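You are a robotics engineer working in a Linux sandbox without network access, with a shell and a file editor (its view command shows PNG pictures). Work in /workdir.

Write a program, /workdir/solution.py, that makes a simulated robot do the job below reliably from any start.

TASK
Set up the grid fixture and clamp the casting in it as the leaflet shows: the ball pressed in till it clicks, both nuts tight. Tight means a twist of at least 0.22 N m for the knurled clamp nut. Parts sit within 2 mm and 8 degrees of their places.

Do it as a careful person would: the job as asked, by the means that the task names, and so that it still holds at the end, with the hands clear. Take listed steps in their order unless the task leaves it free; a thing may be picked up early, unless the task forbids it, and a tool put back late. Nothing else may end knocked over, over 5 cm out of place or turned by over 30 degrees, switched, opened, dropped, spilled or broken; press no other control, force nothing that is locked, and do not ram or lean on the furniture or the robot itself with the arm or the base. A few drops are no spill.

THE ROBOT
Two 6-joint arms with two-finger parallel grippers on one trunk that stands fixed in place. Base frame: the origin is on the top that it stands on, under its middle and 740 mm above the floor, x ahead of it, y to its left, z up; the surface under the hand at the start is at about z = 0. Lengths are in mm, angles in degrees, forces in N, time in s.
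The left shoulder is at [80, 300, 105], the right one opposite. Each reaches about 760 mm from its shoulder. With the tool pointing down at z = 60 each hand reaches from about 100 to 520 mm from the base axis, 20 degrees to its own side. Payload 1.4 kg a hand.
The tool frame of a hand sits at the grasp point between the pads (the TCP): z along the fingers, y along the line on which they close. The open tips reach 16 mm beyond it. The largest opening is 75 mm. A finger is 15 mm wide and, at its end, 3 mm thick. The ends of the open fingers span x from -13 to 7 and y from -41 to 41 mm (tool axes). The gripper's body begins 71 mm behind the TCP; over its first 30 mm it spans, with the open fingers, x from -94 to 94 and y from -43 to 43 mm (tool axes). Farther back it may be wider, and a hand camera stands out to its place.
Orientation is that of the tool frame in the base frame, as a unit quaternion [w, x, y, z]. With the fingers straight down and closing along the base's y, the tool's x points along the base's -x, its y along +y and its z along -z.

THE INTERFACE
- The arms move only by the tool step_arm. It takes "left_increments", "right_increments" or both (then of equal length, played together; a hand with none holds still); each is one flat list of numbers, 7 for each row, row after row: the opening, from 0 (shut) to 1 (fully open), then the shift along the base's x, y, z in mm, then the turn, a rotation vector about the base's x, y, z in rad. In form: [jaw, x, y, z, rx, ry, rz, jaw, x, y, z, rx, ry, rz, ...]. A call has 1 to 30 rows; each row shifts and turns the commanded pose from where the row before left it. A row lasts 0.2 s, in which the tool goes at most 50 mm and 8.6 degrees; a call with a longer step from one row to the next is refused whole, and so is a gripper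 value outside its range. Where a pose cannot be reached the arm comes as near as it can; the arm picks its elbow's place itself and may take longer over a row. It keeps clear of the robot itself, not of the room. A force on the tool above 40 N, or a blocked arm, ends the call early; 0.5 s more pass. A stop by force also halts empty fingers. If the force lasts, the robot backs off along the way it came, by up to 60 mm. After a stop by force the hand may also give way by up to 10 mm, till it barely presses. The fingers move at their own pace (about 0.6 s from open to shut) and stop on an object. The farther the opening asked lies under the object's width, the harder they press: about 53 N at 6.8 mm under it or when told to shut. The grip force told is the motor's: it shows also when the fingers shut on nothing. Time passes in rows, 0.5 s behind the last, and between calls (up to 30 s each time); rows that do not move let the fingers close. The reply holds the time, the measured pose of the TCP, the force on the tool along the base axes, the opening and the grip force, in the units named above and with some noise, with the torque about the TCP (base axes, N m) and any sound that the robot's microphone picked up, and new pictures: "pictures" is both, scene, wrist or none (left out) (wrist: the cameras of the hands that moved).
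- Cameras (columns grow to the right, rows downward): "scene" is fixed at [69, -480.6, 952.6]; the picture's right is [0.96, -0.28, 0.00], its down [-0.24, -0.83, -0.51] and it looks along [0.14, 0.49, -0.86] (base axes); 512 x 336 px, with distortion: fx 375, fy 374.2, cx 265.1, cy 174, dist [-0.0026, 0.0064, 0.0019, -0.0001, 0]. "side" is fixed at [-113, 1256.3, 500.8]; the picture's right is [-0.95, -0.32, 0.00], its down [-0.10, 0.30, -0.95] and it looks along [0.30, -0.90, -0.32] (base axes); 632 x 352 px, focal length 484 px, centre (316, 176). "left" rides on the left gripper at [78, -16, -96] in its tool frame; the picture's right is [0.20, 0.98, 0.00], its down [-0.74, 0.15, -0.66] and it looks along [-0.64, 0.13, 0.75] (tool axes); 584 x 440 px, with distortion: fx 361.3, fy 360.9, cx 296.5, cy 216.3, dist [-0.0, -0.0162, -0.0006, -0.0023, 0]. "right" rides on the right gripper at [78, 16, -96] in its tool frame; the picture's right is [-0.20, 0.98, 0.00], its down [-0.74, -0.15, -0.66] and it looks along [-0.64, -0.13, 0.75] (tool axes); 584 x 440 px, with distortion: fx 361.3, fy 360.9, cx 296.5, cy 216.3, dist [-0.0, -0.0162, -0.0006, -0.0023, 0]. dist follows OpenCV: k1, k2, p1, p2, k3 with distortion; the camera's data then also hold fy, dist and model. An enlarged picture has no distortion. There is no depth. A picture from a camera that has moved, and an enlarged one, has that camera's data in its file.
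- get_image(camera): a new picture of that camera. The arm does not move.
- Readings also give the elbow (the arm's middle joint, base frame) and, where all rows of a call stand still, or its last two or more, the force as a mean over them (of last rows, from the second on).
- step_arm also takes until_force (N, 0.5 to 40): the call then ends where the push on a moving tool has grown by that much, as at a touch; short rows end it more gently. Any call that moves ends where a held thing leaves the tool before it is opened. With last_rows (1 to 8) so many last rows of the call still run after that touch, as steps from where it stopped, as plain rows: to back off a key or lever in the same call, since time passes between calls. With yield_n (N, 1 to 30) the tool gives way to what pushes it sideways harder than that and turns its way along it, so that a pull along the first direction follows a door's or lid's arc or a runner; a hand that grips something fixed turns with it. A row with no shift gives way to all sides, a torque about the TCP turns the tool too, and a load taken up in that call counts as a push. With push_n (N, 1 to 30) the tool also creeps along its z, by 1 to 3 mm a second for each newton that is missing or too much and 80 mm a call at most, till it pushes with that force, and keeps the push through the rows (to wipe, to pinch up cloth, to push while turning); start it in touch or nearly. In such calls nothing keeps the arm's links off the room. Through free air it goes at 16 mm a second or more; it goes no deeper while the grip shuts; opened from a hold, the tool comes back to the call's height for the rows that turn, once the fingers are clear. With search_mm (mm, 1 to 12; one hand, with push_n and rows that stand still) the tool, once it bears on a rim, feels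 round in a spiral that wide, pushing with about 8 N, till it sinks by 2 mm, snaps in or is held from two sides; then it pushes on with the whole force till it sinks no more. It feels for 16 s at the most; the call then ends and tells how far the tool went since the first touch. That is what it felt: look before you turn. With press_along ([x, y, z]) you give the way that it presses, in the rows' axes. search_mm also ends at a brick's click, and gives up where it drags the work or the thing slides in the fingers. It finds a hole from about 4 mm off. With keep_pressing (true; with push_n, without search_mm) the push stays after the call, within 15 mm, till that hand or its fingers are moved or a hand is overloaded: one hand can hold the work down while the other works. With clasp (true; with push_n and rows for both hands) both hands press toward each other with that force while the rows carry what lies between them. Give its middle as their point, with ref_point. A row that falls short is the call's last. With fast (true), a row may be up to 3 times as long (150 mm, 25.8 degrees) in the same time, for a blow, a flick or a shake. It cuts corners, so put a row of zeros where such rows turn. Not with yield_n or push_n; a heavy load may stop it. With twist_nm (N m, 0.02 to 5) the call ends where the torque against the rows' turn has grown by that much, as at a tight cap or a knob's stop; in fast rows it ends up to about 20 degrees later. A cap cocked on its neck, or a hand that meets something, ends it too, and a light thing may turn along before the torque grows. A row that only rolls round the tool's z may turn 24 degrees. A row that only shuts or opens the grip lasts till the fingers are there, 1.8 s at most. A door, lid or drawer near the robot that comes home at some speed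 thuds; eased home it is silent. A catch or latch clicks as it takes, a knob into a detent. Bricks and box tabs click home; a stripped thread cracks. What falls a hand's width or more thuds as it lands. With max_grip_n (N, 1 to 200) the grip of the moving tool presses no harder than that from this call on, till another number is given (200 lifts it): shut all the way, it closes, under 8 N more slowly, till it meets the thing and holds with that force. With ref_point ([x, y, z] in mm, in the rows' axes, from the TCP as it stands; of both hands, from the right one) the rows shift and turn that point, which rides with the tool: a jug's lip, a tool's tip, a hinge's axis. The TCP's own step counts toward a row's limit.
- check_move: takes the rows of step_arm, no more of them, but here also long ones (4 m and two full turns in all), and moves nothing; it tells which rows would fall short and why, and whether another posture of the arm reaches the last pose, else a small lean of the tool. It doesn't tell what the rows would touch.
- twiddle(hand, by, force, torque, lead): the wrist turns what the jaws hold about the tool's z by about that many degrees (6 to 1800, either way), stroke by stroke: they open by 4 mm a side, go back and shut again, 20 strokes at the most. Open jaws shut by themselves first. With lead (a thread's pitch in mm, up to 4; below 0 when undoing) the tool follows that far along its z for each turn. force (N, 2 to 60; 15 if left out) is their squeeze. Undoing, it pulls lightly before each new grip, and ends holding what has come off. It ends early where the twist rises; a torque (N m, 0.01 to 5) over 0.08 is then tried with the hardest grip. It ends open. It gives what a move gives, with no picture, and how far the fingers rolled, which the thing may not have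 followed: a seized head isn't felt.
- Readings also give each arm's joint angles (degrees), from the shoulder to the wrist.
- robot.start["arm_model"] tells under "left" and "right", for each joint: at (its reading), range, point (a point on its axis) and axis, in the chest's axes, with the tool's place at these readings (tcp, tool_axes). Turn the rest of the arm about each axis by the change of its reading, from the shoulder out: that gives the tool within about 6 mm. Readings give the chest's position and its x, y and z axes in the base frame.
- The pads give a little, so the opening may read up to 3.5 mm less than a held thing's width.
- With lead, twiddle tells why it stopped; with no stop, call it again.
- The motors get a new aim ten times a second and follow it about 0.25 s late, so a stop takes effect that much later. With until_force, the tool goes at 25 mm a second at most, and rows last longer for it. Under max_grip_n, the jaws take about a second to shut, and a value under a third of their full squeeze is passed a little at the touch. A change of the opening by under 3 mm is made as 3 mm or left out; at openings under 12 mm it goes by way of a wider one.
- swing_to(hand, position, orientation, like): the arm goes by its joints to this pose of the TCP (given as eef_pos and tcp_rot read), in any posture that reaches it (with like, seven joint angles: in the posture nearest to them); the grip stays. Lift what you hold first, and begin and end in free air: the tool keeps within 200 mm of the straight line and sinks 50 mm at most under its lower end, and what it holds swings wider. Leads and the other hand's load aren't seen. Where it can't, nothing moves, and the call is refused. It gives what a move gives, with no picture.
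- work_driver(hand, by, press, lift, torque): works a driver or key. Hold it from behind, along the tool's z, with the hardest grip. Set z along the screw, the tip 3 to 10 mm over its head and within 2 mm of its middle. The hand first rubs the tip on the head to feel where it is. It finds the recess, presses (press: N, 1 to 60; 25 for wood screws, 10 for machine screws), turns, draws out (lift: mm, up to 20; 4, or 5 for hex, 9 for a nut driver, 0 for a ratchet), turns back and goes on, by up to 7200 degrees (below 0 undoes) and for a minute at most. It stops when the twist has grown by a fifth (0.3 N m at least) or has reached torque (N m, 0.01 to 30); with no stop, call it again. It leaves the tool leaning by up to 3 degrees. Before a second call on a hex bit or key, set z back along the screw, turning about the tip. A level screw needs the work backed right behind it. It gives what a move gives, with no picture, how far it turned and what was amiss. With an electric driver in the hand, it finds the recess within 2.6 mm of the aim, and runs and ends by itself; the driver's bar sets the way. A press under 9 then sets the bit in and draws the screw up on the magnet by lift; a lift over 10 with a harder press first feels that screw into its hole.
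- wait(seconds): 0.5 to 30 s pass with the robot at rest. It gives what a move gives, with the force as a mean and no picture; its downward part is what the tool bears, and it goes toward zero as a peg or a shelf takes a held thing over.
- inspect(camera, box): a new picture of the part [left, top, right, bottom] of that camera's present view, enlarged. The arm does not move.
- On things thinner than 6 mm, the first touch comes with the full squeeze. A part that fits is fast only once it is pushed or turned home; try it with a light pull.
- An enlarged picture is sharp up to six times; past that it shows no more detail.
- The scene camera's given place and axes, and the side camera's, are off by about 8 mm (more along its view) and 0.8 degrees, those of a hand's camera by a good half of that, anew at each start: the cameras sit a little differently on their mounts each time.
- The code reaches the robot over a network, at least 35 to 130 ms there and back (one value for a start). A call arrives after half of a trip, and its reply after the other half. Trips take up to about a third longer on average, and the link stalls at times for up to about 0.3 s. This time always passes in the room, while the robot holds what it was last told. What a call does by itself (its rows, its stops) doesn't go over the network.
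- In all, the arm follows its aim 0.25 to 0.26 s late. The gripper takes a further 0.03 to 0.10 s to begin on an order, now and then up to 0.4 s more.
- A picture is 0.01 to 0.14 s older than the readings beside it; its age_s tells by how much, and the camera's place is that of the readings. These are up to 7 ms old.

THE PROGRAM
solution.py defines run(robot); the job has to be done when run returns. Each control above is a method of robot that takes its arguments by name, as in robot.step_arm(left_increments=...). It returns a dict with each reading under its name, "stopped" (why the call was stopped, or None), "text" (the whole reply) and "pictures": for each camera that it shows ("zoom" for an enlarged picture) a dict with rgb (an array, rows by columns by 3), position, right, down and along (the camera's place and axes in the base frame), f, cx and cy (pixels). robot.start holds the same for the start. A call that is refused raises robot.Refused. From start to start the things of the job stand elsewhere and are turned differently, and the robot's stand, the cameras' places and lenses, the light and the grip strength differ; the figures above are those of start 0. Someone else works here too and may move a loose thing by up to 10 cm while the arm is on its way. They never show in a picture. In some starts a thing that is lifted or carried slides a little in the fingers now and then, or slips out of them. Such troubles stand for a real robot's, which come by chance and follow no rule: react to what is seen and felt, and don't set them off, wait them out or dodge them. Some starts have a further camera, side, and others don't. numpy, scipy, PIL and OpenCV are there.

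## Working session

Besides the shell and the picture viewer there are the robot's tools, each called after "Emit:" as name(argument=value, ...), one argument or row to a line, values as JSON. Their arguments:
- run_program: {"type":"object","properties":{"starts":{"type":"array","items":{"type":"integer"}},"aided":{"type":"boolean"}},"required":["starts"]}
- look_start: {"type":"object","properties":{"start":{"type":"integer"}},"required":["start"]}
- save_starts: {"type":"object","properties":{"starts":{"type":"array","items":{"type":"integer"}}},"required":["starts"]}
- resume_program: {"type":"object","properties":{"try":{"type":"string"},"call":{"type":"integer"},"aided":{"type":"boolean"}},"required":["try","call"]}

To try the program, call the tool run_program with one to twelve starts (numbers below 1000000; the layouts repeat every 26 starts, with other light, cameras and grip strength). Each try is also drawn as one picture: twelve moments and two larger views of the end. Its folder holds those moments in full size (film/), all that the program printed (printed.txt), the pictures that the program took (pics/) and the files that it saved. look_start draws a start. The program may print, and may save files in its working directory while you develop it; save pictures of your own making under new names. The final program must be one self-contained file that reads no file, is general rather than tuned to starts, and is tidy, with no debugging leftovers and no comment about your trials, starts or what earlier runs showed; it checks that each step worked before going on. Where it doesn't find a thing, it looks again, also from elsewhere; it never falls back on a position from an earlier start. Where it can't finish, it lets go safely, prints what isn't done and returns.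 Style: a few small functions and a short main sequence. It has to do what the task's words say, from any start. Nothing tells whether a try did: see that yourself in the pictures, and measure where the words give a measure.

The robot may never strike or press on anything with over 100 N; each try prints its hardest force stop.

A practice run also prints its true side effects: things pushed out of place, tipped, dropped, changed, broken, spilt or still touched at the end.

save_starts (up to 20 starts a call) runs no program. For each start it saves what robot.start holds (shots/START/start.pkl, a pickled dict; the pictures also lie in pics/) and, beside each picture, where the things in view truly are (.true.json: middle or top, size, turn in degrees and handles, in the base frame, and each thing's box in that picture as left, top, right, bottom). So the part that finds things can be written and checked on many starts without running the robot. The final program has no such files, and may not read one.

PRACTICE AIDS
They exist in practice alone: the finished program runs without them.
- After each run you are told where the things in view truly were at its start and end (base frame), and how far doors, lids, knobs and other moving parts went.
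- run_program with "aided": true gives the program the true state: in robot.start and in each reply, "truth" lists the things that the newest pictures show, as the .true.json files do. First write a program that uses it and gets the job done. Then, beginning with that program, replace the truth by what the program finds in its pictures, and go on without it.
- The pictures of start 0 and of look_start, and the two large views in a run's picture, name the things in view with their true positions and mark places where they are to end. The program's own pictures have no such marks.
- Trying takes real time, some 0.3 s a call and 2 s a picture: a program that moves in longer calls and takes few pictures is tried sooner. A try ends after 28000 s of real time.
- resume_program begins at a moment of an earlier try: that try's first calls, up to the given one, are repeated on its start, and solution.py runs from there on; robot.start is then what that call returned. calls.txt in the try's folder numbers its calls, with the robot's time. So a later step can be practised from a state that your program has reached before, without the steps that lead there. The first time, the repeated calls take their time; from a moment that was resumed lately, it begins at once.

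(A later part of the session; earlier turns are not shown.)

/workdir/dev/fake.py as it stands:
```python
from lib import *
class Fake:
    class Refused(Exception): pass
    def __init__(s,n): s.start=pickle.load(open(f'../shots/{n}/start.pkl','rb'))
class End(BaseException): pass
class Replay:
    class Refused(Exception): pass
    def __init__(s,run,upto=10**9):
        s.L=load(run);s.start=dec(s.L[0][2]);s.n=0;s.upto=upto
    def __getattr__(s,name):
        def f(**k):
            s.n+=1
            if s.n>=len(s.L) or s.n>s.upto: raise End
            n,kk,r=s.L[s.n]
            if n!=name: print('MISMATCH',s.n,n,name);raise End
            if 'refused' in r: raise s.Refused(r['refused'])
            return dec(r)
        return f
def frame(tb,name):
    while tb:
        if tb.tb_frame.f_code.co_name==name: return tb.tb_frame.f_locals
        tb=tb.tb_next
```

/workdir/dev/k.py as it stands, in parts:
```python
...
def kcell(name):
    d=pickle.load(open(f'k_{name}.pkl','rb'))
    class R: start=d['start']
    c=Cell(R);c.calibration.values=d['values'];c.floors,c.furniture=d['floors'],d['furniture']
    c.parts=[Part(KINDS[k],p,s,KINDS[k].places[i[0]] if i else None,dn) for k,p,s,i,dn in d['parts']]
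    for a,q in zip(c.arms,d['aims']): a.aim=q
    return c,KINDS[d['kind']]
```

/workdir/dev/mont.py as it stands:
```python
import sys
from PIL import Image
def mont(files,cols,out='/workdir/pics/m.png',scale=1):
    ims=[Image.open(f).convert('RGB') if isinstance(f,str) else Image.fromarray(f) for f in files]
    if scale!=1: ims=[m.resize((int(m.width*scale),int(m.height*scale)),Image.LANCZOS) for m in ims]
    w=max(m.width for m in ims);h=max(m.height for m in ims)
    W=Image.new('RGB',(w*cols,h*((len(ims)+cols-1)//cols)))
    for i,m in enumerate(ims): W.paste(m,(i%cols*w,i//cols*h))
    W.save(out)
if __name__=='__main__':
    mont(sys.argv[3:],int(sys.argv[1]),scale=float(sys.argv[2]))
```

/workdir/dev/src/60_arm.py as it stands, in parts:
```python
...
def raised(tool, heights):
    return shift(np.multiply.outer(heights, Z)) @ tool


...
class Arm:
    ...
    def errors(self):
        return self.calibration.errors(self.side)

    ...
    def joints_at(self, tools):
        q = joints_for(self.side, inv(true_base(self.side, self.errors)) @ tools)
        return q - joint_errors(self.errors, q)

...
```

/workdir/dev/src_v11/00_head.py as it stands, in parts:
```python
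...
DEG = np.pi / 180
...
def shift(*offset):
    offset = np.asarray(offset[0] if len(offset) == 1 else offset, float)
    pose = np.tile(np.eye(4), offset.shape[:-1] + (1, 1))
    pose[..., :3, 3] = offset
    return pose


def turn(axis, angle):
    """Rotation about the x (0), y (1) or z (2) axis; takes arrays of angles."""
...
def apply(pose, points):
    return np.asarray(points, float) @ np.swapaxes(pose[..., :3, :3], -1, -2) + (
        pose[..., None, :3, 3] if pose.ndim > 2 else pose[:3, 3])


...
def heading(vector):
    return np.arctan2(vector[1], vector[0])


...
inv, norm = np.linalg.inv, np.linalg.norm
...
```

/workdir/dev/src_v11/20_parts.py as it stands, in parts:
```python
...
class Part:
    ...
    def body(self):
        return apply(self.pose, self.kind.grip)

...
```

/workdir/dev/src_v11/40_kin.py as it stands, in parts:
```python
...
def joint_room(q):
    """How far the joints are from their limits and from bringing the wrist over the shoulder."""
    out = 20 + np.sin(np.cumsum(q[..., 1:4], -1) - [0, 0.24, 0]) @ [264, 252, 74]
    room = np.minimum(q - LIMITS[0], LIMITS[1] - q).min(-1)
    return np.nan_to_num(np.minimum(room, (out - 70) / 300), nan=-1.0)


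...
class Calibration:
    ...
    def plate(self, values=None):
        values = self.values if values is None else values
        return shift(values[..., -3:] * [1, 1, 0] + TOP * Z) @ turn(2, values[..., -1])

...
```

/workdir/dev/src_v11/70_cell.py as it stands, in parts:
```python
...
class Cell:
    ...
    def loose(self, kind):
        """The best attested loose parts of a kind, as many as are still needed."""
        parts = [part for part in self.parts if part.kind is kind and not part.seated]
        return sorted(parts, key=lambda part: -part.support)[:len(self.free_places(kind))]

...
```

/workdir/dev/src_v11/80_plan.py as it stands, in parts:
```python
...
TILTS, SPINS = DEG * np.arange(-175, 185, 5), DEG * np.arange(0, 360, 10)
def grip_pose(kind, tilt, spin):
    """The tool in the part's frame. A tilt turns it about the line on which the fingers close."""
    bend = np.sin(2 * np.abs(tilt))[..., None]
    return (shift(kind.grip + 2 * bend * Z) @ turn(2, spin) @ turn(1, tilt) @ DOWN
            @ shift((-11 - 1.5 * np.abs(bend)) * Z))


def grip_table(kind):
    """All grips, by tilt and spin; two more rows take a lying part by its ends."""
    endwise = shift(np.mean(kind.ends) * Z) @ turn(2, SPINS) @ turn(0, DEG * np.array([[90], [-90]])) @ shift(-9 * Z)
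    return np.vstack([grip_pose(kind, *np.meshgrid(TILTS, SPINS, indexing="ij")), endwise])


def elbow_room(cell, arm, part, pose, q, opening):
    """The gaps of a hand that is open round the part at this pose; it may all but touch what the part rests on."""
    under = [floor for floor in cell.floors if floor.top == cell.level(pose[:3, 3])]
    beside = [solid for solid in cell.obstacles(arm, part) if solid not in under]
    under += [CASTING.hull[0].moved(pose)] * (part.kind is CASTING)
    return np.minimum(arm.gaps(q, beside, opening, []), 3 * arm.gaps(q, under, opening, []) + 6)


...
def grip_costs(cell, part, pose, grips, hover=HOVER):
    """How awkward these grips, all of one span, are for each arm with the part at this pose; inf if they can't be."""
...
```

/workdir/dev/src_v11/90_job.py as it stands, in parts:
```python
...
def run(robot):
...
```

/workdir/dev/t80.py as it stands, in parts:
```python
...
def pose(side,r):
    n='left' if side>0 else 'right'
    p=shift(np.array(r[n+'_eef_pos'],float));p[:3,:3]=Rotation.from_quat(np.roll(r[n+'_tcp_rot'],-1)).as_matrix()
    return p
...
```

```bash
cd /workdir/dev; cat src/85_carry.py src/90_job.py
```

```text
# ---------------------------------------------------------------- measuring at close range

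SURE = 0.55  # the least support of a part that is truly seen in its place


def spun_like(kind, pose, other):
    """The same pose; that of a round part is spun about its axis to lie nearest to the other."""
    between = inv(pose) @ other
    return pose @ turn(2, kind.round * np.arctan2(between[1, 0] - between[0, 1], between[0, 0] + between[1, 1]))


def sight_loose(cell, arm, part):
    """Measures a loose part from the hand that hovers over it."""
    kind, expected = part.kind, part.pose
    cell.parts.remove(part)
    cell.take_stock(arm.look())
    twin = cell.twin(part)
    if twin and twin.kind is kind and not twin.seated:
        cell.parts.remove(twin)
        part.pose = twin.pose
    picture = arm.close_up(part)
    picture.screens += cell.floors[1:] + cell.hulls()
    guesses = [shift(x, y, 0) @ part.pose for x, y in itertools.product((0, -6, 6), repeat=2)]
    if kind.round:
        pixels = np.vstack([picture.project(part.body), blobs(picture, kind.paint, [])])
        for pixel in pixels[norm(pixels - pixels[0], axis=1) < 17 * picture.scale(part.body)]:
            guesses += postures(kind, picture, pixel, cell.level(part.body))
    seen = best_fit(picture, kind, guesses, 4)
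    note("loose", kind.name, round(twin.support if twin else 0, 2), round(seen.support, 2), tw(spun_like(kind, seen.pose, expected), expected))
    if seen.support < 0.3:
        raise Trouble(f"the {kind.name} is no longer where it was")
    part.pose, part.support = spun_like(kind, seen.pose, expected), max(seen.support, 0.6)
    cell.parts.append(part)


def sight_plate(cell, arm):
    """The plate's pose as this hand sees it, which takes out what is left of the arm's errors."""
    picture = arm.look()
    picture.screens += [solid.moved(picture.tool) for solid in arm.load] + cell.hulls()
    fit = fit_pose(picture, PLATE, cell.plate, [3] * 3 + [0.5 * DEG] * 3, 5)
    note("  plate", round(fit.support, 2), fit.count, tw(fit.pose, cell.plate))
    return fit.pose if fit.support > 0.5 and fit.count > 30 else cell.plate


def sight_held(arm):
    """Measures how the part sits in the fingers, where it may have slid."""
    kind = arm.part.kind
    if not arm.grips():
        raise Trouble(f"the {kind.name} has slipped out")
    picture = arm.close_up(Part(kind, arm.tool @ arm.held))
    best, pads = Fit(picture.tool @ arm.held, 0.2), picture.tool @ shift(11 * Z)
    for drop, swing, shape in itertools.product((0, 5, 10), (0, -12, 12), (kind.shape, kind.shape.bare())):
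        guess = raised(pads @ turn(1, swing * DEG) @ shift(-11 * Z) @ arm.held, -drop)
        fit = fit_pose(picture, shape, guess, [2, 1, 2, DEG, 4 * DEG, DEG], 3, picture.tool)
        if fit.support - 0.08 * bool(drop or swing) > best.support:
            best = fit
    note("  held", round(best.support, 2), best.count, tw(inv(picture.tool) @ best.pose, arm.held))
    arm.held = inv(picture.tool) @ best.pose


def sight_seated(cell, arm, part):
    """Measures a part at its place; gives that place as the hand sees it, and the part's offset from it."""
    plate, picture = sight_plate(cell, arm), arm.close_up(part)
    to_local, place = plate @ inv(cell.plate), plate @ part.place
    picture.screens += [solid.moved(plate) for solid in PLATE.solids]
    picture.screens += [solid.moved(to_local) for solid in cell.hulls(part)]
    slack = [1, 1, 2, DEG, DEG, STILL if part.kind.round else 2 * DEG]
    fits = [fit_pose(picture, part.kind.shape.bare(), guess, slack)
            for guess in (to_local @ part.pose, *raised(place, [0, 5, 13]))]
    fit = max(fits, key=lambda fit: fit.support + 0.05 * (fit is fits[0]))
    part.pose, part.support = inv(to_local) @ fit.pose if fit.support > SURE else part.pose, fit.support
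    note("  seated", part.kind.name, round(fit.support, 2), fit.count, tw(inv(place) @ fit.pose, np.eye(4)), np.array([f.support for f in fits]))
    return place, (inv(place) @ fit.pose)[:3, 3]


def sits_well(part, offset):
    return part.support > SURE and norm(offset[:2]) < 2.5 and offset[2] < (5 if part.kind is BALL else 2.5)


def confirm(cell, part, arm=None):
    """Makes sure, from several sides if need be, that a part sits in its place; if not, it counts as loose."""
    for _ in range(3):
        if not arm and (picture := cell.look_at(part.body)):
            arm = cell.arms[picture.side < 0]
        if arm and sits_well(part, sight_seated(cell, arm, part)[1]):
            part.done = part.kind not in (BALL, NUT)
            return
        arm = None
    part.place = None
    if part.support < SURE and part.kind.round:  # a flat part may be perched askew, and is measured when gripped
        cell.parts.remove(part)
    raise Trouble(f"the {part.kind.name} did not sit in its place")


# ---------------------------------------------------------------- carrying

def roomy_opening(cell, leg, tool):
    """The opening that shares the room between the part and its neighbours; None if there is none."""
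    q, least = leg.arm.joints_at(tool[None]), leg.part.kind.opening(leg.grip)
    gap = elbow_room(cell, leg.arm, leg.part, leg.part.pose, q, least)[0] if joint_room(q)[0] > 0 else -np.inf
    return least + np.clip(gap - 2, -2, 10) if gap > -3.5 else None


def take(cell, leg):
    """Picks the part up; False if it turns out to lie otherwise than planned."""
    arm, part, planned = leg.arm, leg.part, leg.part.pose
    cramped = arm.gaps(arm.joints_at(raised(planned @ leg.grip, [HOVER])), STANDS, OPEN) < 25
    arm.opening, cell.busy_at = part.kind.opening(leg.grip) + 10 if cramped else OPEN, part.body
    cell.hover(arm, planned @ leg.grip)
    sight_loose(cell, arm, part)
    tool, moved = part.pose @ leg.grip, difference(part.pose, planned)
    opening = roomy_opening(cell, leg, tool)
    if not opening or norm(moved[:3]) > 12 or norm(moved[3:]) > 12 * DEG or not cell.admits(arm, tool):
        return False
    arm.opening = opening
    arm.slide(tool, HOVER, 0, shake=1.1)
    note("  at grip", round(opening), tw(arm.tool, tool), arm.read("wrist_force"))
    arm.set_jaws(0)
    cell.parts.remove(part)
    if not arm.grips(part.kind.span(leg.grip)):
        raise arm.snag(f"the fingers missed the {part.kind.name}")
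    held = inv(arm.tool) @ tool @ inv(leg.release)
    arm.part, arm.held = part, shift(-(held @ leg.release)[:3, 3] * Y) @ held
    arm.play(arm.joints_at(raised(tool, np.linspace(0, HOVER, 5)[1:])))
    if part.kind is CASTING:
        arm.settle(raised(tool, HOVER), 5)  # makes up for the arm's sag under the weight
    return True


def line_up(cell, leg, height):
    """The tool pose that brings the part onto its target, measured from this height over it."""
    arm = leg.arm
    arm.settle(raised(leg.target @ leg.release, height))
    sight_held(arm)
    target = leg.target if leg.place is None else sight_plate(cell, arm) @ leg.place
    pose = spun_like(leg.part.kind, target, leg.target @ leg.release @ arm.held)
    return pose @ inv(arm.held)


def peck(arm, tool, entry):
    """Lowers the held part onto its place with a light push; if it sinks, takes it home and says so."""
    heights, push = (np.interp(range(19), [4, 10, 18], values) for values in ([4, -2, -6], [0, 0.5, 2.8]))
    heights = np.maximum(entry + heights, -2)
    arm.glide(raised(tool, heights), 1.1, 4, push, arm.held[:3, 3])
    note("  down", tw(arm.tool, tool), arm.read("wrist_force"))
    if difference(arm.tool, tool)[2] > max(entry - 2, 4):
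        return False
    push = np.interp(range(14), [0, 9, 13], [2.8, 2, 0])
    arm.glide(raised(tool, np.interp(range(14), [0, 8], [heights[-1], -2])), 1.0, 1, push, arm.held[:3, 3])
    note("  home", tw(arm.tool, tool), arm.read("wrist_force"))
    miss = difference(arm.tool, tool)
    home = miss[2] < (6.5 if arm.part.kind in PEGS else 3.5) and norm(miss[:2]) < 5
    if home and arm.part.kind is STRAP:  # it may hang on the thread just short of its seat
        push = np.interp(range(14), [0, 5, 9, 13], [0, 10, 10, 0])
        arm.glide(raised(tool, [-2] * 14), 1.0, 1, push, arm.held[:3, 3])
        note("  pushed", tw(arm.tool, tool), arm.read("wrist_force"))
    return home


def insert(cell, leg):
    """Pecks at the place and round it till the part is home, measuring anew now and then."""
    arm, entry = leg.arm, leg.part.kind.entry
    for counts in ([0, 1, 2, 3], [0, 4, 5, 6], [0, 7, 8, 9, 10], [0, 11, 12, 13, 14, 15]):
        tool = line_up(cell, leg, entry + 20)
        arm.settle(raised(tool, entry + 4), 0.7)
        note("  over", tw(arm.tool, raised(tool, entry + 4)))
        if any(peck(arm, shift(0.9 * np.sqrt(n) * turn(2, 2.4 * n)[:3, 0]) @ tool, entry) for n in counts):
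            return
        arm.slide(tool, entry - 6, entry + 15, tail=1)
    raise arm.snag(f"the {leg.part.kind.name} did not go into its place")


def book(cell, leg):
    """Notes that the part has left the hand and should now be at its target."""
    leg.part.pose, leg.part.place, cell.busy_at = leg.target, leg.place, leg.arm.tool[:3, 3]
    cell.parts.append(leg.part)
    leg.arm.part = None


def put(cell, leg):
    """Takes the held part to its target and lets go of it there."""
    arm, part, tool = leg.arm, leg.part, leg.target @ leg.release
    if leg.place is None:
        cell.go(arm, arm.joints_at(raised(tool, HOVER)))
        tool = line_up(cell, leg, 25)
        arm.slide(tool, 25, -2)
    else:
        cell.go(arm, arm.joints_at(raised(tool, part.kind.entry + 25)))
        insert(cell, leg)
    book(cell, leg)
    arm.let_go(roomy_opening(cell, leg, tool) or part.kind.opening(leg.grip))


def carry(cell, leg):
    """Makes one leg of a part's way; a part that can't be delivered is put back."""
    if take(cell, leg):
        origin = leg.part.pose @ leg.grip @ inv(leg.release)
        try:
            put(cell, leg)
        except Trouble:
            if leg.arm.part and leg.arm.grips():
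                leg.arm.rise()
                put(cell, replace(leg, target=origin, place=None))
            elif leg.arm.part and norm((leg.arm.tool - leg.target)[:2, 3]) < 25:
                book(cell, leg)
            raise
        if leg.part.seated:
            confirm(cell, leg.part, leg.arm)


# ---------------------------------------------------------------- pressing and screwing

SEAT, TIGHT, THREAD = -6.7, 0.37, 1.25  # the nut's last offset, the twist as read, and the pitch


def press_home(cell, ball):
    """Presses on top of the ball, with the fingertips a little apart, till it clicks."""
    costs = grip_costs(cell, ball, raised(ball.pose, 30), grip_table(BALL)[:-2])
    costs += 60 * np.abs(TILTS)[:, None] + CHANCE.random(costs.shape)
    side, tilt, spin = np.unravel_index(costs.argmin(), costs.shape)
    touch = shift(26 * Z) @ turn(2, SPINS[spin]) @ turn(1, TILTS[tilt]) @ DOWN @ shift(-23.4 * Z)
    arm = cell.arms[side]
    arm.opening = OPEN
    cell.hover(arm, ball.pose @ touch, 20)
    tool = sight_seated(cell, arm, ball)[0] @ touch
    arm.opening = 6
    arm.settle(raised(tool, 5), 0.7)
    for push in np.arange(0, 40, 2.5):
        arm.glide(raised(tool, [-2, -2]), 0.6, 2, push, 15 * Z)
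        note("  press", push, tw(arm.tool, tool), arm.read("wrist_force"), arm.read("grip_width"))
        if arm.clicked or arm.read("wrist_force")[2] > 32 or norm(difference(arm.tool, tool)[:3]) > 6:
            break
    arm.slide(tool, -5, HOVER, tail=2)
    ball.done = any(arm.clicked for arm in cell.arms)
    if not ball.done:
        confirm(cell, ball, arm)
        raise Trouble("the ball did not click")


def best_stroke(cell, nut):
    """The arm and the grips, five degrees apart, of a long clockwise stroke round the nut."""
    spins, offers = DEG * np.arange(720, -1, -5), []
    for arm, tilt in itertools.product(cell.arms, DEG * np.arange(-30, 31, 5)):
        grips = grip_pose(NUT, np.full(len(spins), tilt), spins)
        q, above = (arm.joints_at(raised(cell.plate @ nut.place @ grips, z)) for z in (SEAT, HOVER))
        free = np.minimum(joint_room(q), joint_room(above)) > 5 * DEG
        free[free] = arm.gaps(q[free], cell.obstacles(arm, nut), NUT.width + 20) > 3
        for first, end in np.flatnonzero(np.diff(np.r_[0, free, 0])).reshape(-1, 2):
            spare, merit = max(0, end - first - 40) // 2, min(end - first, 40) - 0.5 * abs(tilt) / DEG
            offers.append((merit + CHANCE.random(), arm, grips[first + spare:end - spare]))
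    if not offers:
        raise Trouble("no hand can turn the nut")
    return max(offers, key=lambda offer: offer[0])[1:]


def firm_stroke(arm, tools, last_twist):
    """Turns on in steps that shorten as the twist grows; gives the last step and the greatest twist."""
    step, twists = 0, [min(last_twist, 0.2)]
    while step < len(tools) - 1 and twists[-1] < TIGHT:
        ahead = tools[step + 1:step + (4 if max(twists[-3:]) < 0.13 else 2)]
        arm.play(arm.joints_at(np.array([*ahead, ahead[-1], ahead[-1]])))
        step += len(ahead)
        twists.append(arm.read("wrist_torque")[2])
        note("    firm", step, twists[-1], tw(arm.tool, tools[step]), arm.read("grip_width"))
        if norm(difference(arm.tool, tools[step])[:3]) > 4 or not arm.grips(NUT.width):
            break
    return step, max(twists)


def tighten(cell, nut):
    """Runs a nut down its stud, stroke by stroke, till it is seen low and has twice been felt firm."""
    arm, grips = best_stroke(cell, nut)
    note("stroke", arm.name, len(grips), np.round(np.arccos(-grips[0, 2, 2]) / DEG))
    arm.opening, twist, firm = NUT.width + 20, 0.0, 0
    cell.hover(arm, nut.pose @ grips[0])
    place, offset = sight_seated(cell, arm, nut)
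    arm.slide(raised(place, offset[2]) @ grips[0], HOVER, 0, shake=1.1)
    for turns in np.arange(0, 12, len(grips) / 72):
        tools = raised(place, offset[2]) @ grips
        if turns > 3 and offset[2] > -0.5:
            nut.place = None
            raise Trouble("the nut did not take the thread")
        arm.set_jaws(0)
        if not arm.grips(NUT.width) or not sits_well(nut, offset):
            raise Trouble("the nut is not where it should be")
        if offset[2] - SEAT > 0.8 + THREAD * len(grips) / 72:
            step, twist = len(tools) - 1, 0.0
            arm.glide(raised(tools, -2), 0.6, 1)
        else:
            step, twist = firm_stroke(arm, tools, twist)
        arm.set_jaws(NUT.width + 20)
        arm.glide(tools[step::-1], 0.7, 6)
        arm.aim = arm.joints
        place, offset = sight_seated(cell, arm, nut)
        firm += int(twist >= TIGHT) + int(twist >= 0.3)
        if firm >= 3 and offset[2] - SEAT < min(0.27 * firm, 1.8):
            nut.done = True
            return arm.rise()
    raise Trouble("the nut did not come tight")


# ---------------------------------------------------------------- the job

def recover(cell):
    """After a trouble, takes the busy hand clear and looks again at what it was working on."""
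    for arm in cell.arms:
        if arm.part:
            cell.busy_at = arm.tool[:3, 3]
        if arm.part or arm.gaps(arm.joints[None], cell.floors + cell.hulls()).min() < 25:
            with suppress(Trouble):
                arm.let_go(arm.read("grip_width") + 10)
    for part in cell.unfinished():
        with suppress(Trouble):
            confirm(cell, part)


def advance(cell, kind, whim):
    """Does the next thing that the parts of this kind need."""
    unfinished = cell.unfinished()
    if unfinished:
        (press_home if kind is BALL else tighten)(cell, unfinished[0])
    else:
        cell.search(kind)
        carry(cell, choose_leg(cell, kind, whim))


def fit_all(cell, kind):
    """Fits every part of a kind; after each trouble the grips are varied more."""
    troubles = []
    for _ in range(30):
        if len(troubles) < 10 and not cell.finished(kind):
            try:
                advance(cell, kind, 3 * len(troubles))
            except Trouble as trouble:
                note("TROUBLE", trouble)
                troubles.append(trouble)
                recover(cell)
    if not cell.finished(kind):
        raise troubles[-1] if troubles else Trouble(f"the {kind.name} did not reach its place")


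def run(robot):
    cell = Cell(robot)
    try:
        cell.survey()
        for kind in KINDS:
            fit_all(cell, kind)
        print("The fixture is set up and the casting is clamped.")
    except Trouble as trouble:
        print(f"Stopped: {trouble}. Not done:", ", ".join(kind.name for kind in KINDS if not cell.finished(kind)))
    for arm in cell.arms:
        with suppress(Trouble):
            cell.park(arm)
```

```bash
cd /workdir/dev; grep -v check_move ../runs/040_start22/notes.txt | sed -n '1,400p' | grep -n -i -E "stock|ball|furniture|^   " | cut -c1-200 | head -50; echo ------; grep -v check_move ../runs/040_start25/notes.txt | grep -E "stock|furniture|^   [a-z]|leg |TROUBLE" | cut -c1-200 | head -40; cat grab3.py k.py t82.py
```

```text
26:[128 0] furniture [(array([-294.,  -21.]), np.float64(0.0)), (array([-57., 189.]), np.float64(3.0))]
27:[128 0] stock 
28:   rest pad 0.84 [ 272.23 -170.03   20.62] 1 
29:   rest pad 0.98 [ 194.86 -140.17   20.27] 1 
30:   heel post 0.87 [ 331.19 -180.39   20.4 ] 1 
31:   heel post 0.75 [533.73 -80.73  20.8 ] 1 
32:   tooling ball 0.73 [ 401.36 -247.83    8.69] 0 
33:   clamp nut 0.80 [ 452.82 -450.16   13.76] 1 
34:   strap clamp 0.95 [ 459.93 -314.6     6.51] 1 
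35:   clamp nut 0.87 [ 315.74 -235.19   13.43] 1 
36:   casting 0.81 [ 612.81 -234.85   15.9 ] 1 
37:   locating pin 0.85 [370.36 104.92  20.86] 1 
38:   rest pad 0.80 [296.88  88.19  20.56] 1 
39:   locating pin 0.86 [282.51 233.01  20.91] 1 
40:   strap clamp 0.97 [ 510.56 -514.6     6.44] 1
111:[297 0] leg tooling ball 320.0 right from [ 402.3  -248.02    8.36] 0 tilt 40 to [ 219.1 -149.7    9. ] 0 tilt 0 span 47.8
112:[303 0] loose tooling ball 0 0.69 [ 1.44  0.59 -0.15 -0.16 -0.2  -0.2 ]
113:[303 0] TROUBLE the tooling ball can't be gripped where it lies
114:[309 0] leg tooling ball 118.0 right from [ 401.74 -249.32    8.72] 0 tilt 40 to [ 261.55 -192.09    9.  ] 0 tilt 0 span 47.8
115:[314 0] loose tooling ball 0 0.63 [ 1.82  2.    0.05 -0.61 -0.8   5.51]
116:[314 0] TROUBLE the tooling ball can't be gripped where it lies
117:[320 0] leg tooling ball 227.0 right from [ 401.98 -248.99    8.75] 0 tilt 40 to [ 261.55 -192.09    9.  ] 0 tilt 0 span 47.8
118:[325 0] loose tooling ball 0 0.67 [ 2.92  2.21 -0.44 -0.83 -0.94  6.18]
119:[325 0] TROUBLE the tooling ball can't be gripped where it lies
120:[331 0] TROUBLE the tooling ball can't be gripped where it lies
121:[335 0] TROUBLE the tooling ball can't be gripped where it lies
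122:[339 0] TROUBLE the tooling ball can't be gripped where it lies
123:[343 0] TROUBLE the tooling ball can't be gripped where it lies
124:[347 0] TROUBLE the tooling ball can't be gripped where it lies
125:[351 0] TROUBLE the tooling ball can't be gripped where it lies
126:[355 0] leg tooling ball 247.0 right from [ 402.73 -249.05    8.6 ] 0 tilt 40 to [ 261.55 -192.09    9.  ] 0 tilt 10 span 47.8
127:[360 0] loose tooling ball 0 0.69 [ 1.06  2.35  0.22 -0.1  -0.17  5.94]
128:[360 0] TROUBLE the tooling ball can't be gripped where it lies
------
[138 0] furniture [(array([-291.,  -18.]), np.float64(0.0)), (array([-81., 189.]), np.float64(4.0))]
[138 0] stock 
   tooling ball 0.73 [431.23  60.33   8.57] -0 
   clamp nut 0.95 [192.82 141.27  13.34] 1 
   rest pad 0.90 [555.42 217.35  20.31] 1 
   locating pin 0.88 [599.29 185.57  21.16] 1 
   strap clamp 0.98 [221.83 320.55   6.7 ] 1 
   locating pin 0.86 [296.61 375.05  21.  ] 1 
   heel post 0.79 [344.31 285.52  20.61] 1 
   heel post 0.79 [349.72 343.31  20.81] 1 
   rest pad 0.73 [751.43 358.72  21.05] 1 
   rest pad 0.86 [628.14 236.24  20.51] 1 
   strap clamp 0.87 [  8.19 172.16   7.34] 1 
   clamp nut 0.70 [106.64 -16.16  12.97] 1 
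   casting 0.76 [ 216.1  -119.18   16.47] 1
[138 0] leg rest pad 20.0 left from [555.42 217.35  20.31] 1 tilt 20 to [354.8  166.66  22.  ] 1 tilt 20 span 22
[161 0] leg rest pad 23.0 left from [628.14 236.24  20.51] 1 tilt 35 to [418.94 186.32  22.  ] 1 tilt 35 span 22
[184 0] TROUBLE the rest pad can't be gripped where it lies
[188 0] TROUBLE the rest pad can't be gripped where it lies
[192 0] TROUBLE the rest pad can't be gripped where it lies
[196 0] TROUBLE the rest pad can't be gripped where it lies
[200 0] TROUBLE the rest pad can't be gripped where it lies
[204 0] TROUBLE the rest pad can't be gripped where it lies
[208 0] TROUBLE the rest pad can't be gripped where it lies
[212 0] TROUBLE the rest pad can't be gripped where it lies
[216 0] TROUBLE the rest pad can't be gripped where it lies
[220 0] TROUBLE the rest pad can't be gripped where it lies
"""Replays a run and pickles the cell at the first choose_leg from a call on: SRC=.. grab3.py RUN call"""
from fake import *
import lib
name,a=sys.argv[1],int(sys.argv[2])
lib.note=lambda *a:None
R=Replay(name);O=lib.choose_leg
def cl(c,kind,whim):
    if R.n>=a:
        pickle.dump(dict(values=c.calibration.values,floors=c.floors,furniture=c.furniture,start=R.start,kind=KINDS.index(kind),aims=[x.aim for x in c.arms],
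          parts=[(KINDS.index(p.kind),p.pose,p.support,[i for i,x in enumerate(p.kind.places) if x is p.place],p.done) for p in c.parts]),open(f'k_{name}.pkl','wb'))
        print('saved at',R.n);raise End
    return O(c,kind,whim)
lib.choose_leg=cl
try: lib.run(R)
except End: pass
from lib import *
import lib,time
def kcell(name):
    d=pickle.load(open(f'k_{name}.pkl','rb'))
    class R: start=d['start']
    c=Cell(R);c.calibration.values=d['values'];c.floors,c.furniture=d['floors'],d['furniture']
    c.parts=[Part(KINDS[k],p,s,KINDS[k].places[i[0]] if i else None,dn) for k,p,s,i,dn in d['parts']]
    for a,q in zip(c.arms,d['aims']): a.aim=q
    return c,KINDS[d['kind']]
from k import *
lib.Cell.admits=lambda *a:True
c,kind=kcell(sys.argv[1])
for w in (0,3,6):
    leg=choose_leg(c,kind,w);arm=leg.arm
    for tool in (leg.part.pose@leg.grip,leg.target@leg.release):
        print([ (arm.joints_at(raised(tool,z))/DEG).round() for z in (0,42,82)])
```

Emit:
look_start(
  start=22,
)

```text
time_s: 0.0
left_eef_pos: [299.3, 243.8, 127.4]
left_tcp_rot: [-0.003, 0.0, 1.0, -0.003]
left_wrist_force: [1.0, 0.5, -0.4]
left_wrist_torque: [-0.02, -0.04, 0.01]
left_grip_width: 75.2
left_grip_force: 0.0
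left_joint angles: [11.1, 3.8, 0.0, 100.2, 76.2, 89.7, 11.1]
left_elbow: [97.1, 292.9, 367.9]
right_eef_pos: [399.3, -295.2, 120.8]
right_tcp_rot: [-0.009, 0.001, 1.0, 0.005]
right_wrist_force: [0.2, -0.5, -0.9]
right_wrist_torque: [-0.01, -0.03, -0.01]
right_grip_width: 75.2
right_grip_force: 0.1
right_joint angles: [0.5, 26.0, 0.0, 73.7, 81.3, 89.4, 0.5]
right_elbow: [196.1, -299.0, 342.1]
chest position: [0.0, 0.3, 105.0]
chest axes: [[1.0, 0.0, 0.0], [0.0, 1.0, 0.0], [0.0, 0.0, 1.0]]
pictures: runs/041_start22/pics/000_scene.png, runs/041_start22/pics/000_right.png, runs/041_start22/pics/000_left.png, runs/041_start22/pics/000_side.png
```

Emit:
look_start(
  start=25,
)

```text
time_s: 0.0
left_eef_pos: [393.5, 294.3, 119.9]
left_tcp_rot: [-0.012, -0.001, 1.0, -0.006]
left_wrist_force: [0.0, 0.3, -0.7]
left_wrist_torque: [0.02, 0.0, 0.02]
left_grip_width: 75.1
left_grip_force: 0.1
left_joint angles: [0.5, 25.0, 0.0, 75.5, 80.9, 89.3, 0.7]
left_elbow: [192.0, 299.0, 344.0]
right_eef_pos: [389.2, -220.1, 121.0]
right_tcp_rot: [-0.01, -0.001, 1.0, 0.003]
right_wrist_force: [-0.3, 0.1, -1.0]
right_wrist_torque: [-0.01, -0.03, -0.01]
right_grip_width: 75.1
right_grip_force: 0.0
right_joint angles: [11.9, 25.7, 0.0, 74.2, 81.2, 89.5, 11.8]
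right_elbow: [190.9, -272.1, 342.9]
chest position: [0.2, 0.1, 105.1]
chest axes: [[1.0, 0.0, 0.0], [0.0, 1.0, 0.0], [0.0, 0.0, 1.0]]
pictures: runs/042_start25/pics/000_scene.png, runs/042_start25/pics/000_right.png, runs/042_start25/pics/000_left.png, runs/042_start25/pics/000_side.png
```

View /workdir/runs/041_start22/pics/000_scene.png

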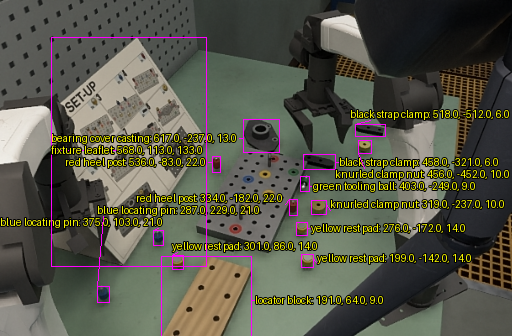

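View /workdir/runs/042_start25/pics/000_scene.png

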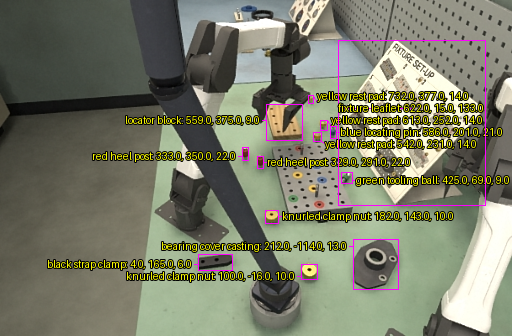

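```bash
cd /workdir/dev; export OMP_NUM_THREADS=1 OPENBLAS_NUM_THREADS=1; (SRC=src_v11 timeout 550 python3 grab3.py 040_start22 290 &  SRC=src_v11 timeout 550 python3 grab3.py 040_start25 180; wait); cat pv.py; ls ../runs/040_start22/pics | tail -30
```

```text
saved at 184
saved at 297
"""pv.py RUN n1 n2 ...: shows the pictures of these calls (or the nearest later ones)"""
from lib import *
L=load(sys.argv[1]);ims=[]
for n in map(int,sys.argv[2:]):
    while not L[n][2].get('pictures'): n+=1
    for c,p in dec(L[n][2])['pictures'].items():
        im=gam(p['rgb']).copy();cv2.putText(im,f'{n} {c}',(5,25),0,.8,(255,0,0),2);ims.append(im)
mont(ims,3)
354_right.json
354_right.png
359_right.json
359_right.png
360_zoom.json
360_zoom.png
366_right.json
366_right.png
371_right.json
371_right.png
372_zoom.json
372_zoom.png
378_right.json
378_right.png
383_right.json
383_right.png
387_right.json
387_right.png
392_right.json
392_right.png
396_right.json
396_right.png
401_right.json
401_right.png
405_right.json
405_right.png
410_right.json
410_right.png
411_zoom.json
411_zoom.png
```

```bash
cd /workdir/dev; export OMP_NUM_THREADS=1 OPENBLAS_NUM_THREADS=1; python3 pv.py 040_start22 294 296 302 303 313 314; cat > t84.py <<'E'
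from k import *
c,kind=kcell('040_start22')
p=c.loose(kind)[0]
print('plate',c.plate[:3,3],heading(c.plate[:,0])/DEG)
loc=inv(c.plate)@p.pose
print(loc.round(2)); print('body',apply(inv(c.plate),p.body))
for q in c.parts: print(q.kind.name,q.seated,apply(inv(c.plate),q.body).round())
g=grip_table(kind)
for rows in (g[:-2],g[-2:]):
    cs=grip_costs(c,p,p.pose,rows)
    for s in range(2):
        idx=np.argwhere(cs[s]<np.inf)
        print(s,len(idx),[(tuple(i),round(cs[s][tuple(i)])) for i in idx[np.argsort(cs[s][cs[s]<np.inf])][:10]])
c,kind=kcell('040_start25')
p=c.loose(kind)[0]
print('plate',c.plate[:3,3],heading(c.plate[:,0])/DEG,p.body,p.pose[2,2])
g=grip_table(kind)
for rows in (g[:-2],g[-2:]):
    cs=grip_costs(c,p,p.pose,rows)
    for s in range(2):
        idx=np.argwhere(cs[s]<np.inf)
        print(s,len(idx),[(tuple(i),round(cs[s][tuple(i)])) for i in idx[np.argsort(cs[s][cs[s]<np.inf])][:10]])
arm=c.arms[0]
for t in range(30,95,5):
    tools=p.pose@grip_pose(kind,np.full(72,t*DEG),np.arange(72)*5*DEG)
    tools2=p.pose@grip_pose(kind,np.full(72,-t*DEG),np.arange(72)*5*DEG)
    for T in (tools,tools2):
        q=arm.joints_at(T);qa=arm.joints_at(raised(T,42))
        room=np.minimum(joint_room(q),joint_room(qa))/DEG
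        i=room.argmax()
        ok=room>0
        print(t,ok.sum(),room.max().round(1),(q[i]/DEG).round(),elbow_room(c,arm,p,p.pose,q[ok],30).round() if ok.any() else '')
E
python3 t84.py
```

```text
plate [ 410.   -128.34   22.  ] -44.95689709915024
[[ -0.     0.09  -1.    86.09]
 [  0.    -1.    -0.09 -89.51]
 [ -1.    -0.     0.   -13.67]
 [  0.     0.     0.     1.  ]]
body [ 79.11 -90.14 -13.64]
tooling ball False [ 79. -90. -14.]
clamp nut False [ 258. -197.   -8.]
strap clamp False [167. -97. -15.]
clamp nut False [   9. -142.   -9.]
casting False [219.  68.  -6.]
strap clamp False [ 344. -202.  -16.]
rest pad True [ -0. -30.   8.]
rest pad True [-60.  -0.   7.]
rest pad True [60. -0.  8.]
locating pin True [-30.  29.   8.]
locating pin True [29. 30.  8.]
heel post True [120.   0.   6.]
heel post True [-119.    1.    7.]
0 0 []
1 0 []
0 0 []
1 1 [((np.int64(0), np.int64(5)), 266)]
plate [375.49 144.94  22.  ] -136.39153115247024 [751.43 358.72  21.05] 0.9999999998957535
0 0 []
1 0 []
0 0 []
1 0 []
30 0 -57.3 [ 6. nan nan nan -1.  4.] 
30 0 -57.3 [ 7. nan nan nan  3.  5.] 
35 0 -56.2 [   8.   67.   39.   43.    4. -174.] 
35 0 -57.3 [ 7. nan nan nan  4.  5.] 
40 0 -41.4 [  12.   66.   43.   37.   17. -159.] 
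40 0 -57.3 [ 7. nan nan nan  4.  5.] 
45 0 -32.2 [  15.   69.   40.   36.   27. -150.] 
45 0 -57.3 [ 7. nan nan nan  5.  5.] 
50 0 -28.7 [  16.   71.   41.   32.   33. -147.] 
50 0 -57.3 [ 7. nan nan nan  5.  5.] 
55 0 -25.6 [  18.   74.   37.   30.   40. -144.] 
55 0 -1.8 [ 7. 66. 40. 22.  1.  1.] 
60 0 -28.7 [  18.   72.   46.   18.   44. -147.] 
60 9 18.0 [ 7. 61. 54.  8.  1.  1.] [-38. -38. -38. -38. -38. -38. -38. -38. -38.]
65 0 -27.0 [  19.   78.   38.   19.   51. -145.] 
65 13 29.3 [ 7. 58. 63. -3.  1.  1.] [-76. -76. -75. -75. -75. -75. -75. -75. -76. -76. -76. -76. -76.]
70 0 -31.9 [  20.   78.   43.    7.   54. -150.] 
70 16 37.5 [  7.  57.  70. -14.   1.   1.] [-112. -112. -112. -112. -112. -112. -112. -112. -112. -112. -112. -112. -112. -112. -112. -112.]
75 0 -32.6 [  20.   87.   29.    9.   61. -151.] 
75 17 43.7 [  7.  57.  75. -24.   1.   1.] [-147. -147. -147. -147. -147. -147. -147. -147. -147. -147. -147. -147. -147. -147. -147. -147. -147.]
80 0 -40.6 [  20.   89.   32.   -5.   63. -159.] 
80 19 48.3 [  7.  58.  79. -34.   1.   1.] [-180. -180. -180. -180. -180. -180. -180. -180. -180. -180. -180. -180. -180. -180. -180. -180. -180. -180. -180.]
85 0 -49.7 [  20.   93.   30.  -17.   64. -168.] 
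85 21 47.3 [ 11.  61.  79. -41.  21.   3.] [-211. -211. -211. -211. -211. -211. -211. -211. -211. -211. -211. -211. -211. -211. -211. -211. -211. -211. -211. -211. -211.]
90 0 -57.3 [ 6. nan nan nan -2.  0.] 
90 21 41.8 [ 15.  66.  74. -46.  34.   2.] [-240. -240. -240. -240. -240. -240. -240. -240. -240. -240. -240. -240. -240. -240. -240. -240. -240. -240. -240. -240. -240.]
```

View /workdir/pics/m.png

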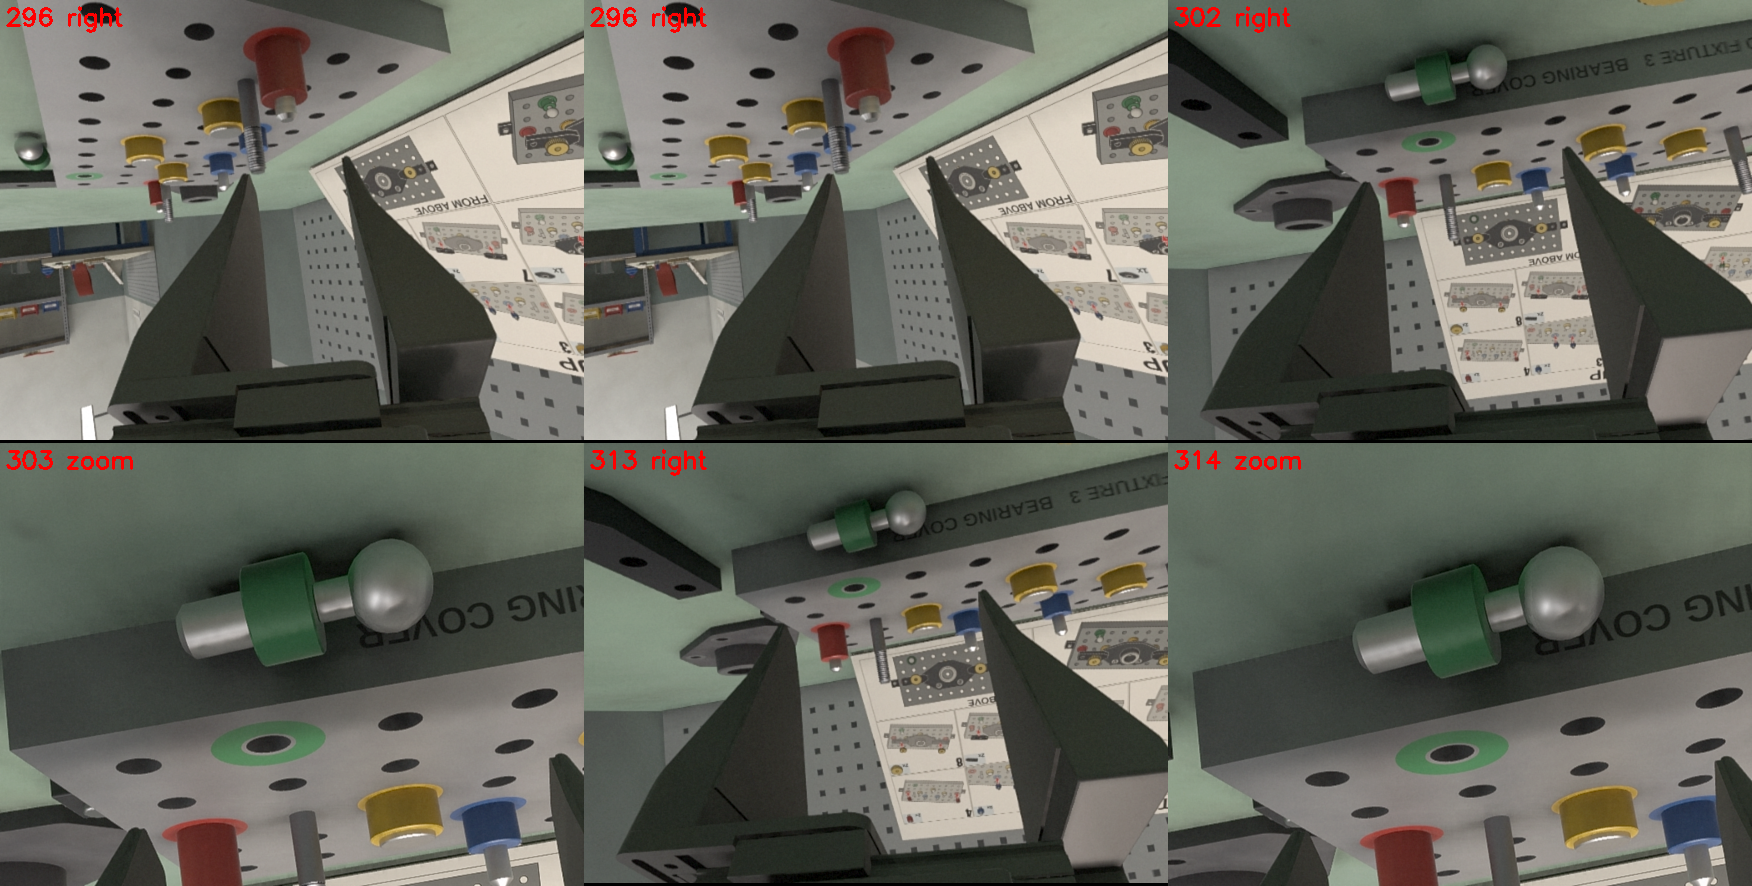

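```bash
cd /workdir/dev; export OMP_NUM_THREADS=1 OPENBLAS_NUM_THREADS=1; cat > t85.py <<'E'
from fake import *
import lib
lib.note=lambda *a:None
R=Replay('040_start25');O=lib.choose_leg
def cl(c,kind,whim):
    if R.n>=180:
        p=c.loose(kind)[0]; print(R.n,p.body.round(1),round(p.support,2),apply(inv(c.plate),p.body).round(1),flush=True)
    return O(c,kind,whim)
lib.choose_leg=cl
try: lib.run(R)
except End: pass
E
SRC=src_v11 timeout 500 python3 t85.py &
cat > t86.py <<'E'
from k import *
c,kind=kcell('040_start22')
p=c.loose(kind)[0];arm=c.arms[1]
for depth in (9,11,12):
  for dx in (0,-2,2,3):
    g=shift(np.mean(kind.ends) * Z) @ turn(2, SPINS) @ turn(0, DEG * np.array([[90], [-90]])) @ shift(dx,0,-depth)
    tools=p.pose@g.reshape(-1,4,4);q=arm.joints_at(tools);ok=(tools[:,2,2]<-.5)&(joint_room(q)>0)
    print(depth,dx,[(round(np.arccos(-t[2,2])/DEG),round(x,1)) for t,x in zip(tools[ok],elbow_room(c,arm,p,p.pose,q[ok],56).tolist()) if x>-9])
c,kind=kcell('040_start25')
print(c.arms[0].errors.round(3))
m=c.arms[0].robot.start['arm_model']['left'];print(m)
E
python3 t86.py; wait; grep -i -E "plate|pad" ../runs/042_start25/pics/000_scene.true.json 2>/dev/null| head; ls ../runs/042_start25/pics ../shots | head -30
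```

```text
9 0 [(40, -2.5), (30, -7.2)]
9 -2 [(40, -4.0), (30, -8.7)]
9 2 [(40, -1.8), (30, -5.7), (20, -8.3)]
9 3 [(40, -3.8), (30, -5.0), (20, -7.5)]
11 0 [(40, -1.2), (30, -5.9), (20, -8.4)]
11 -2 [(50, -5.5), (40, -2.7), (30, -7.4)]
11 2 [(40, 0.3), (30, -4.4), (20, -6.9)]
11 3 [(40, 0.8), (30, -3.6), (20, -6.2), (10, -8.7)]
12 0 [(50, -8.2), (40, -0.6), (30, -5.2), (20, -7.8)]
12 -2 [(50, -3.6), (40, -2.1), (30, -6.7)]
12 2 [(40, 1.0), (30, -3.7), (20, -6.3), (10, -8.8)]
12 3 [(40, 1.7), (30, -3.0), (20, -5.5), (10, -8.1)]
[-0.83  1.86  1.26 -0.01 -0.01 -0.03  0.01  0.   -0.06 -0.03 -0.01 -0.    0.   -0.   -0.   -0.   -0.    0.    0.    0.    0.01 -0.01  0.    0.16 -3.95 -8.87  0.    0.
  0.  ]
{'at': [0.52, 24.99, 0.0, 75.48, 80.94, 89.25, 0.65], 'range': [[-148.0, 173.0], [-88.0, 118.0], [0.0, 0.0], [2.0, 175.0], [-88.0, 88.0], [2.0, 178.0], [-118.0, 118.0]], 'point': [[60.0, 300.0, -40.9], [80.0, 299.8, 0.0], [80.0, 299.8, 0.0], [191.5, 298.8, 239.3], [443.3, 296.5, 253.8], [481.0, 296.1, 178.8], [440.6, 296.1, 144.5]], 'axis': [[0.0, 0.0, -1.0], [0.0092, 1.0, 0.0], [0.0, 0.0, 0.0], [0.0092, 1.0, 0.0], [0.0092, 1.0, 0.0], [0.9997, -0.0092, -0.0247], [0.0248, 0.0128, 0.9996]], 'slides': [False, False, False, False, False, False, False], 'tcp': [393.4, 294.3, 14.7], 'tool_axes': [[-0.9997, -0.0023, 0.0249], [-0.0026, 0.9999, -0.0128], [-0.0248, -0.0128, -0.9996]]}
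184 [751.4 358.7  21. ] 0.73 [-419.7  104.5   -1. ]
188 [752.  360.5  21.1] 0.74 [-421.3  103.6   -0.9]
192 [751.9 361.5  21.1] 0.73 [-421.9  102.8   -0.9]
196 [752.  361.6  21.1] 0.74 [-422.   102.8   -0.9]
200 [751.9 361.3  21.1] 0.74 [-421.8  102.9   -0.9]
204 [752.8 360.2  21.1] 0.79 [-421.7  104.4   -0.9]
208 [752.7 358.9  21. ] 0.76 [-420.7  105.2   -1. ]
212 [752.5 359.8  21.1] 0.78 [-421.1  104.5   -0.9]
216 [752.4 359.   21. ] 0.76 [-420.5  105.    -1. ]
220 [752.6 359.4  21. ] 0.76 [-421.   104.9   -1. ]
Stopped: the rest pad can't be gripped where it lies. Not done: rest pad, locating pin, heel post, tooling ball, casting, strap clamp, clamp nut
../runs/042_start25/pics:
000_left.json
000_left.png
000_right.json
000_right.png
000_scene.json
000_scene.png
000_side.json
000_side.png

../shots:
0
1
10
11
12
13
14
15
16
17
18
19
2
3
4
5
6
7
8
```

Emit:
save_starts(
  starts=[20,21,22,23,24,25],
)

```text
shots/20: start.pkl, pics/000_scene.true.json, pics/000_right.true.json, pics/000_left.true.json, pics/000_side.true.json
shots/21: start.pkl, pics/000_scene.true.json, pics/000_right.true.json, pics/000_left.true.json, pics/000_side.true.json
shots/22: start.pkl, pics/000_scene.true.json, pics/000_right.true.json, pics/000_left.true.json, pics/000_side.true.json
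shots/23: start.pkl, pics/000_scene.true.json, pics/000_right.true.json, pics/000_left.true.json, pics/000_side.true.json
shots/24: start.pkl, pics/000_scene.true.json, pics/000_right.true.json, pics/000_left.true.json, pics/000_side.true.json
shots/25: start.pkl, pics/000_scene.true.json, pics/000_right.true.json, pics/000_left.true.json, pics/000_side.true.json
```

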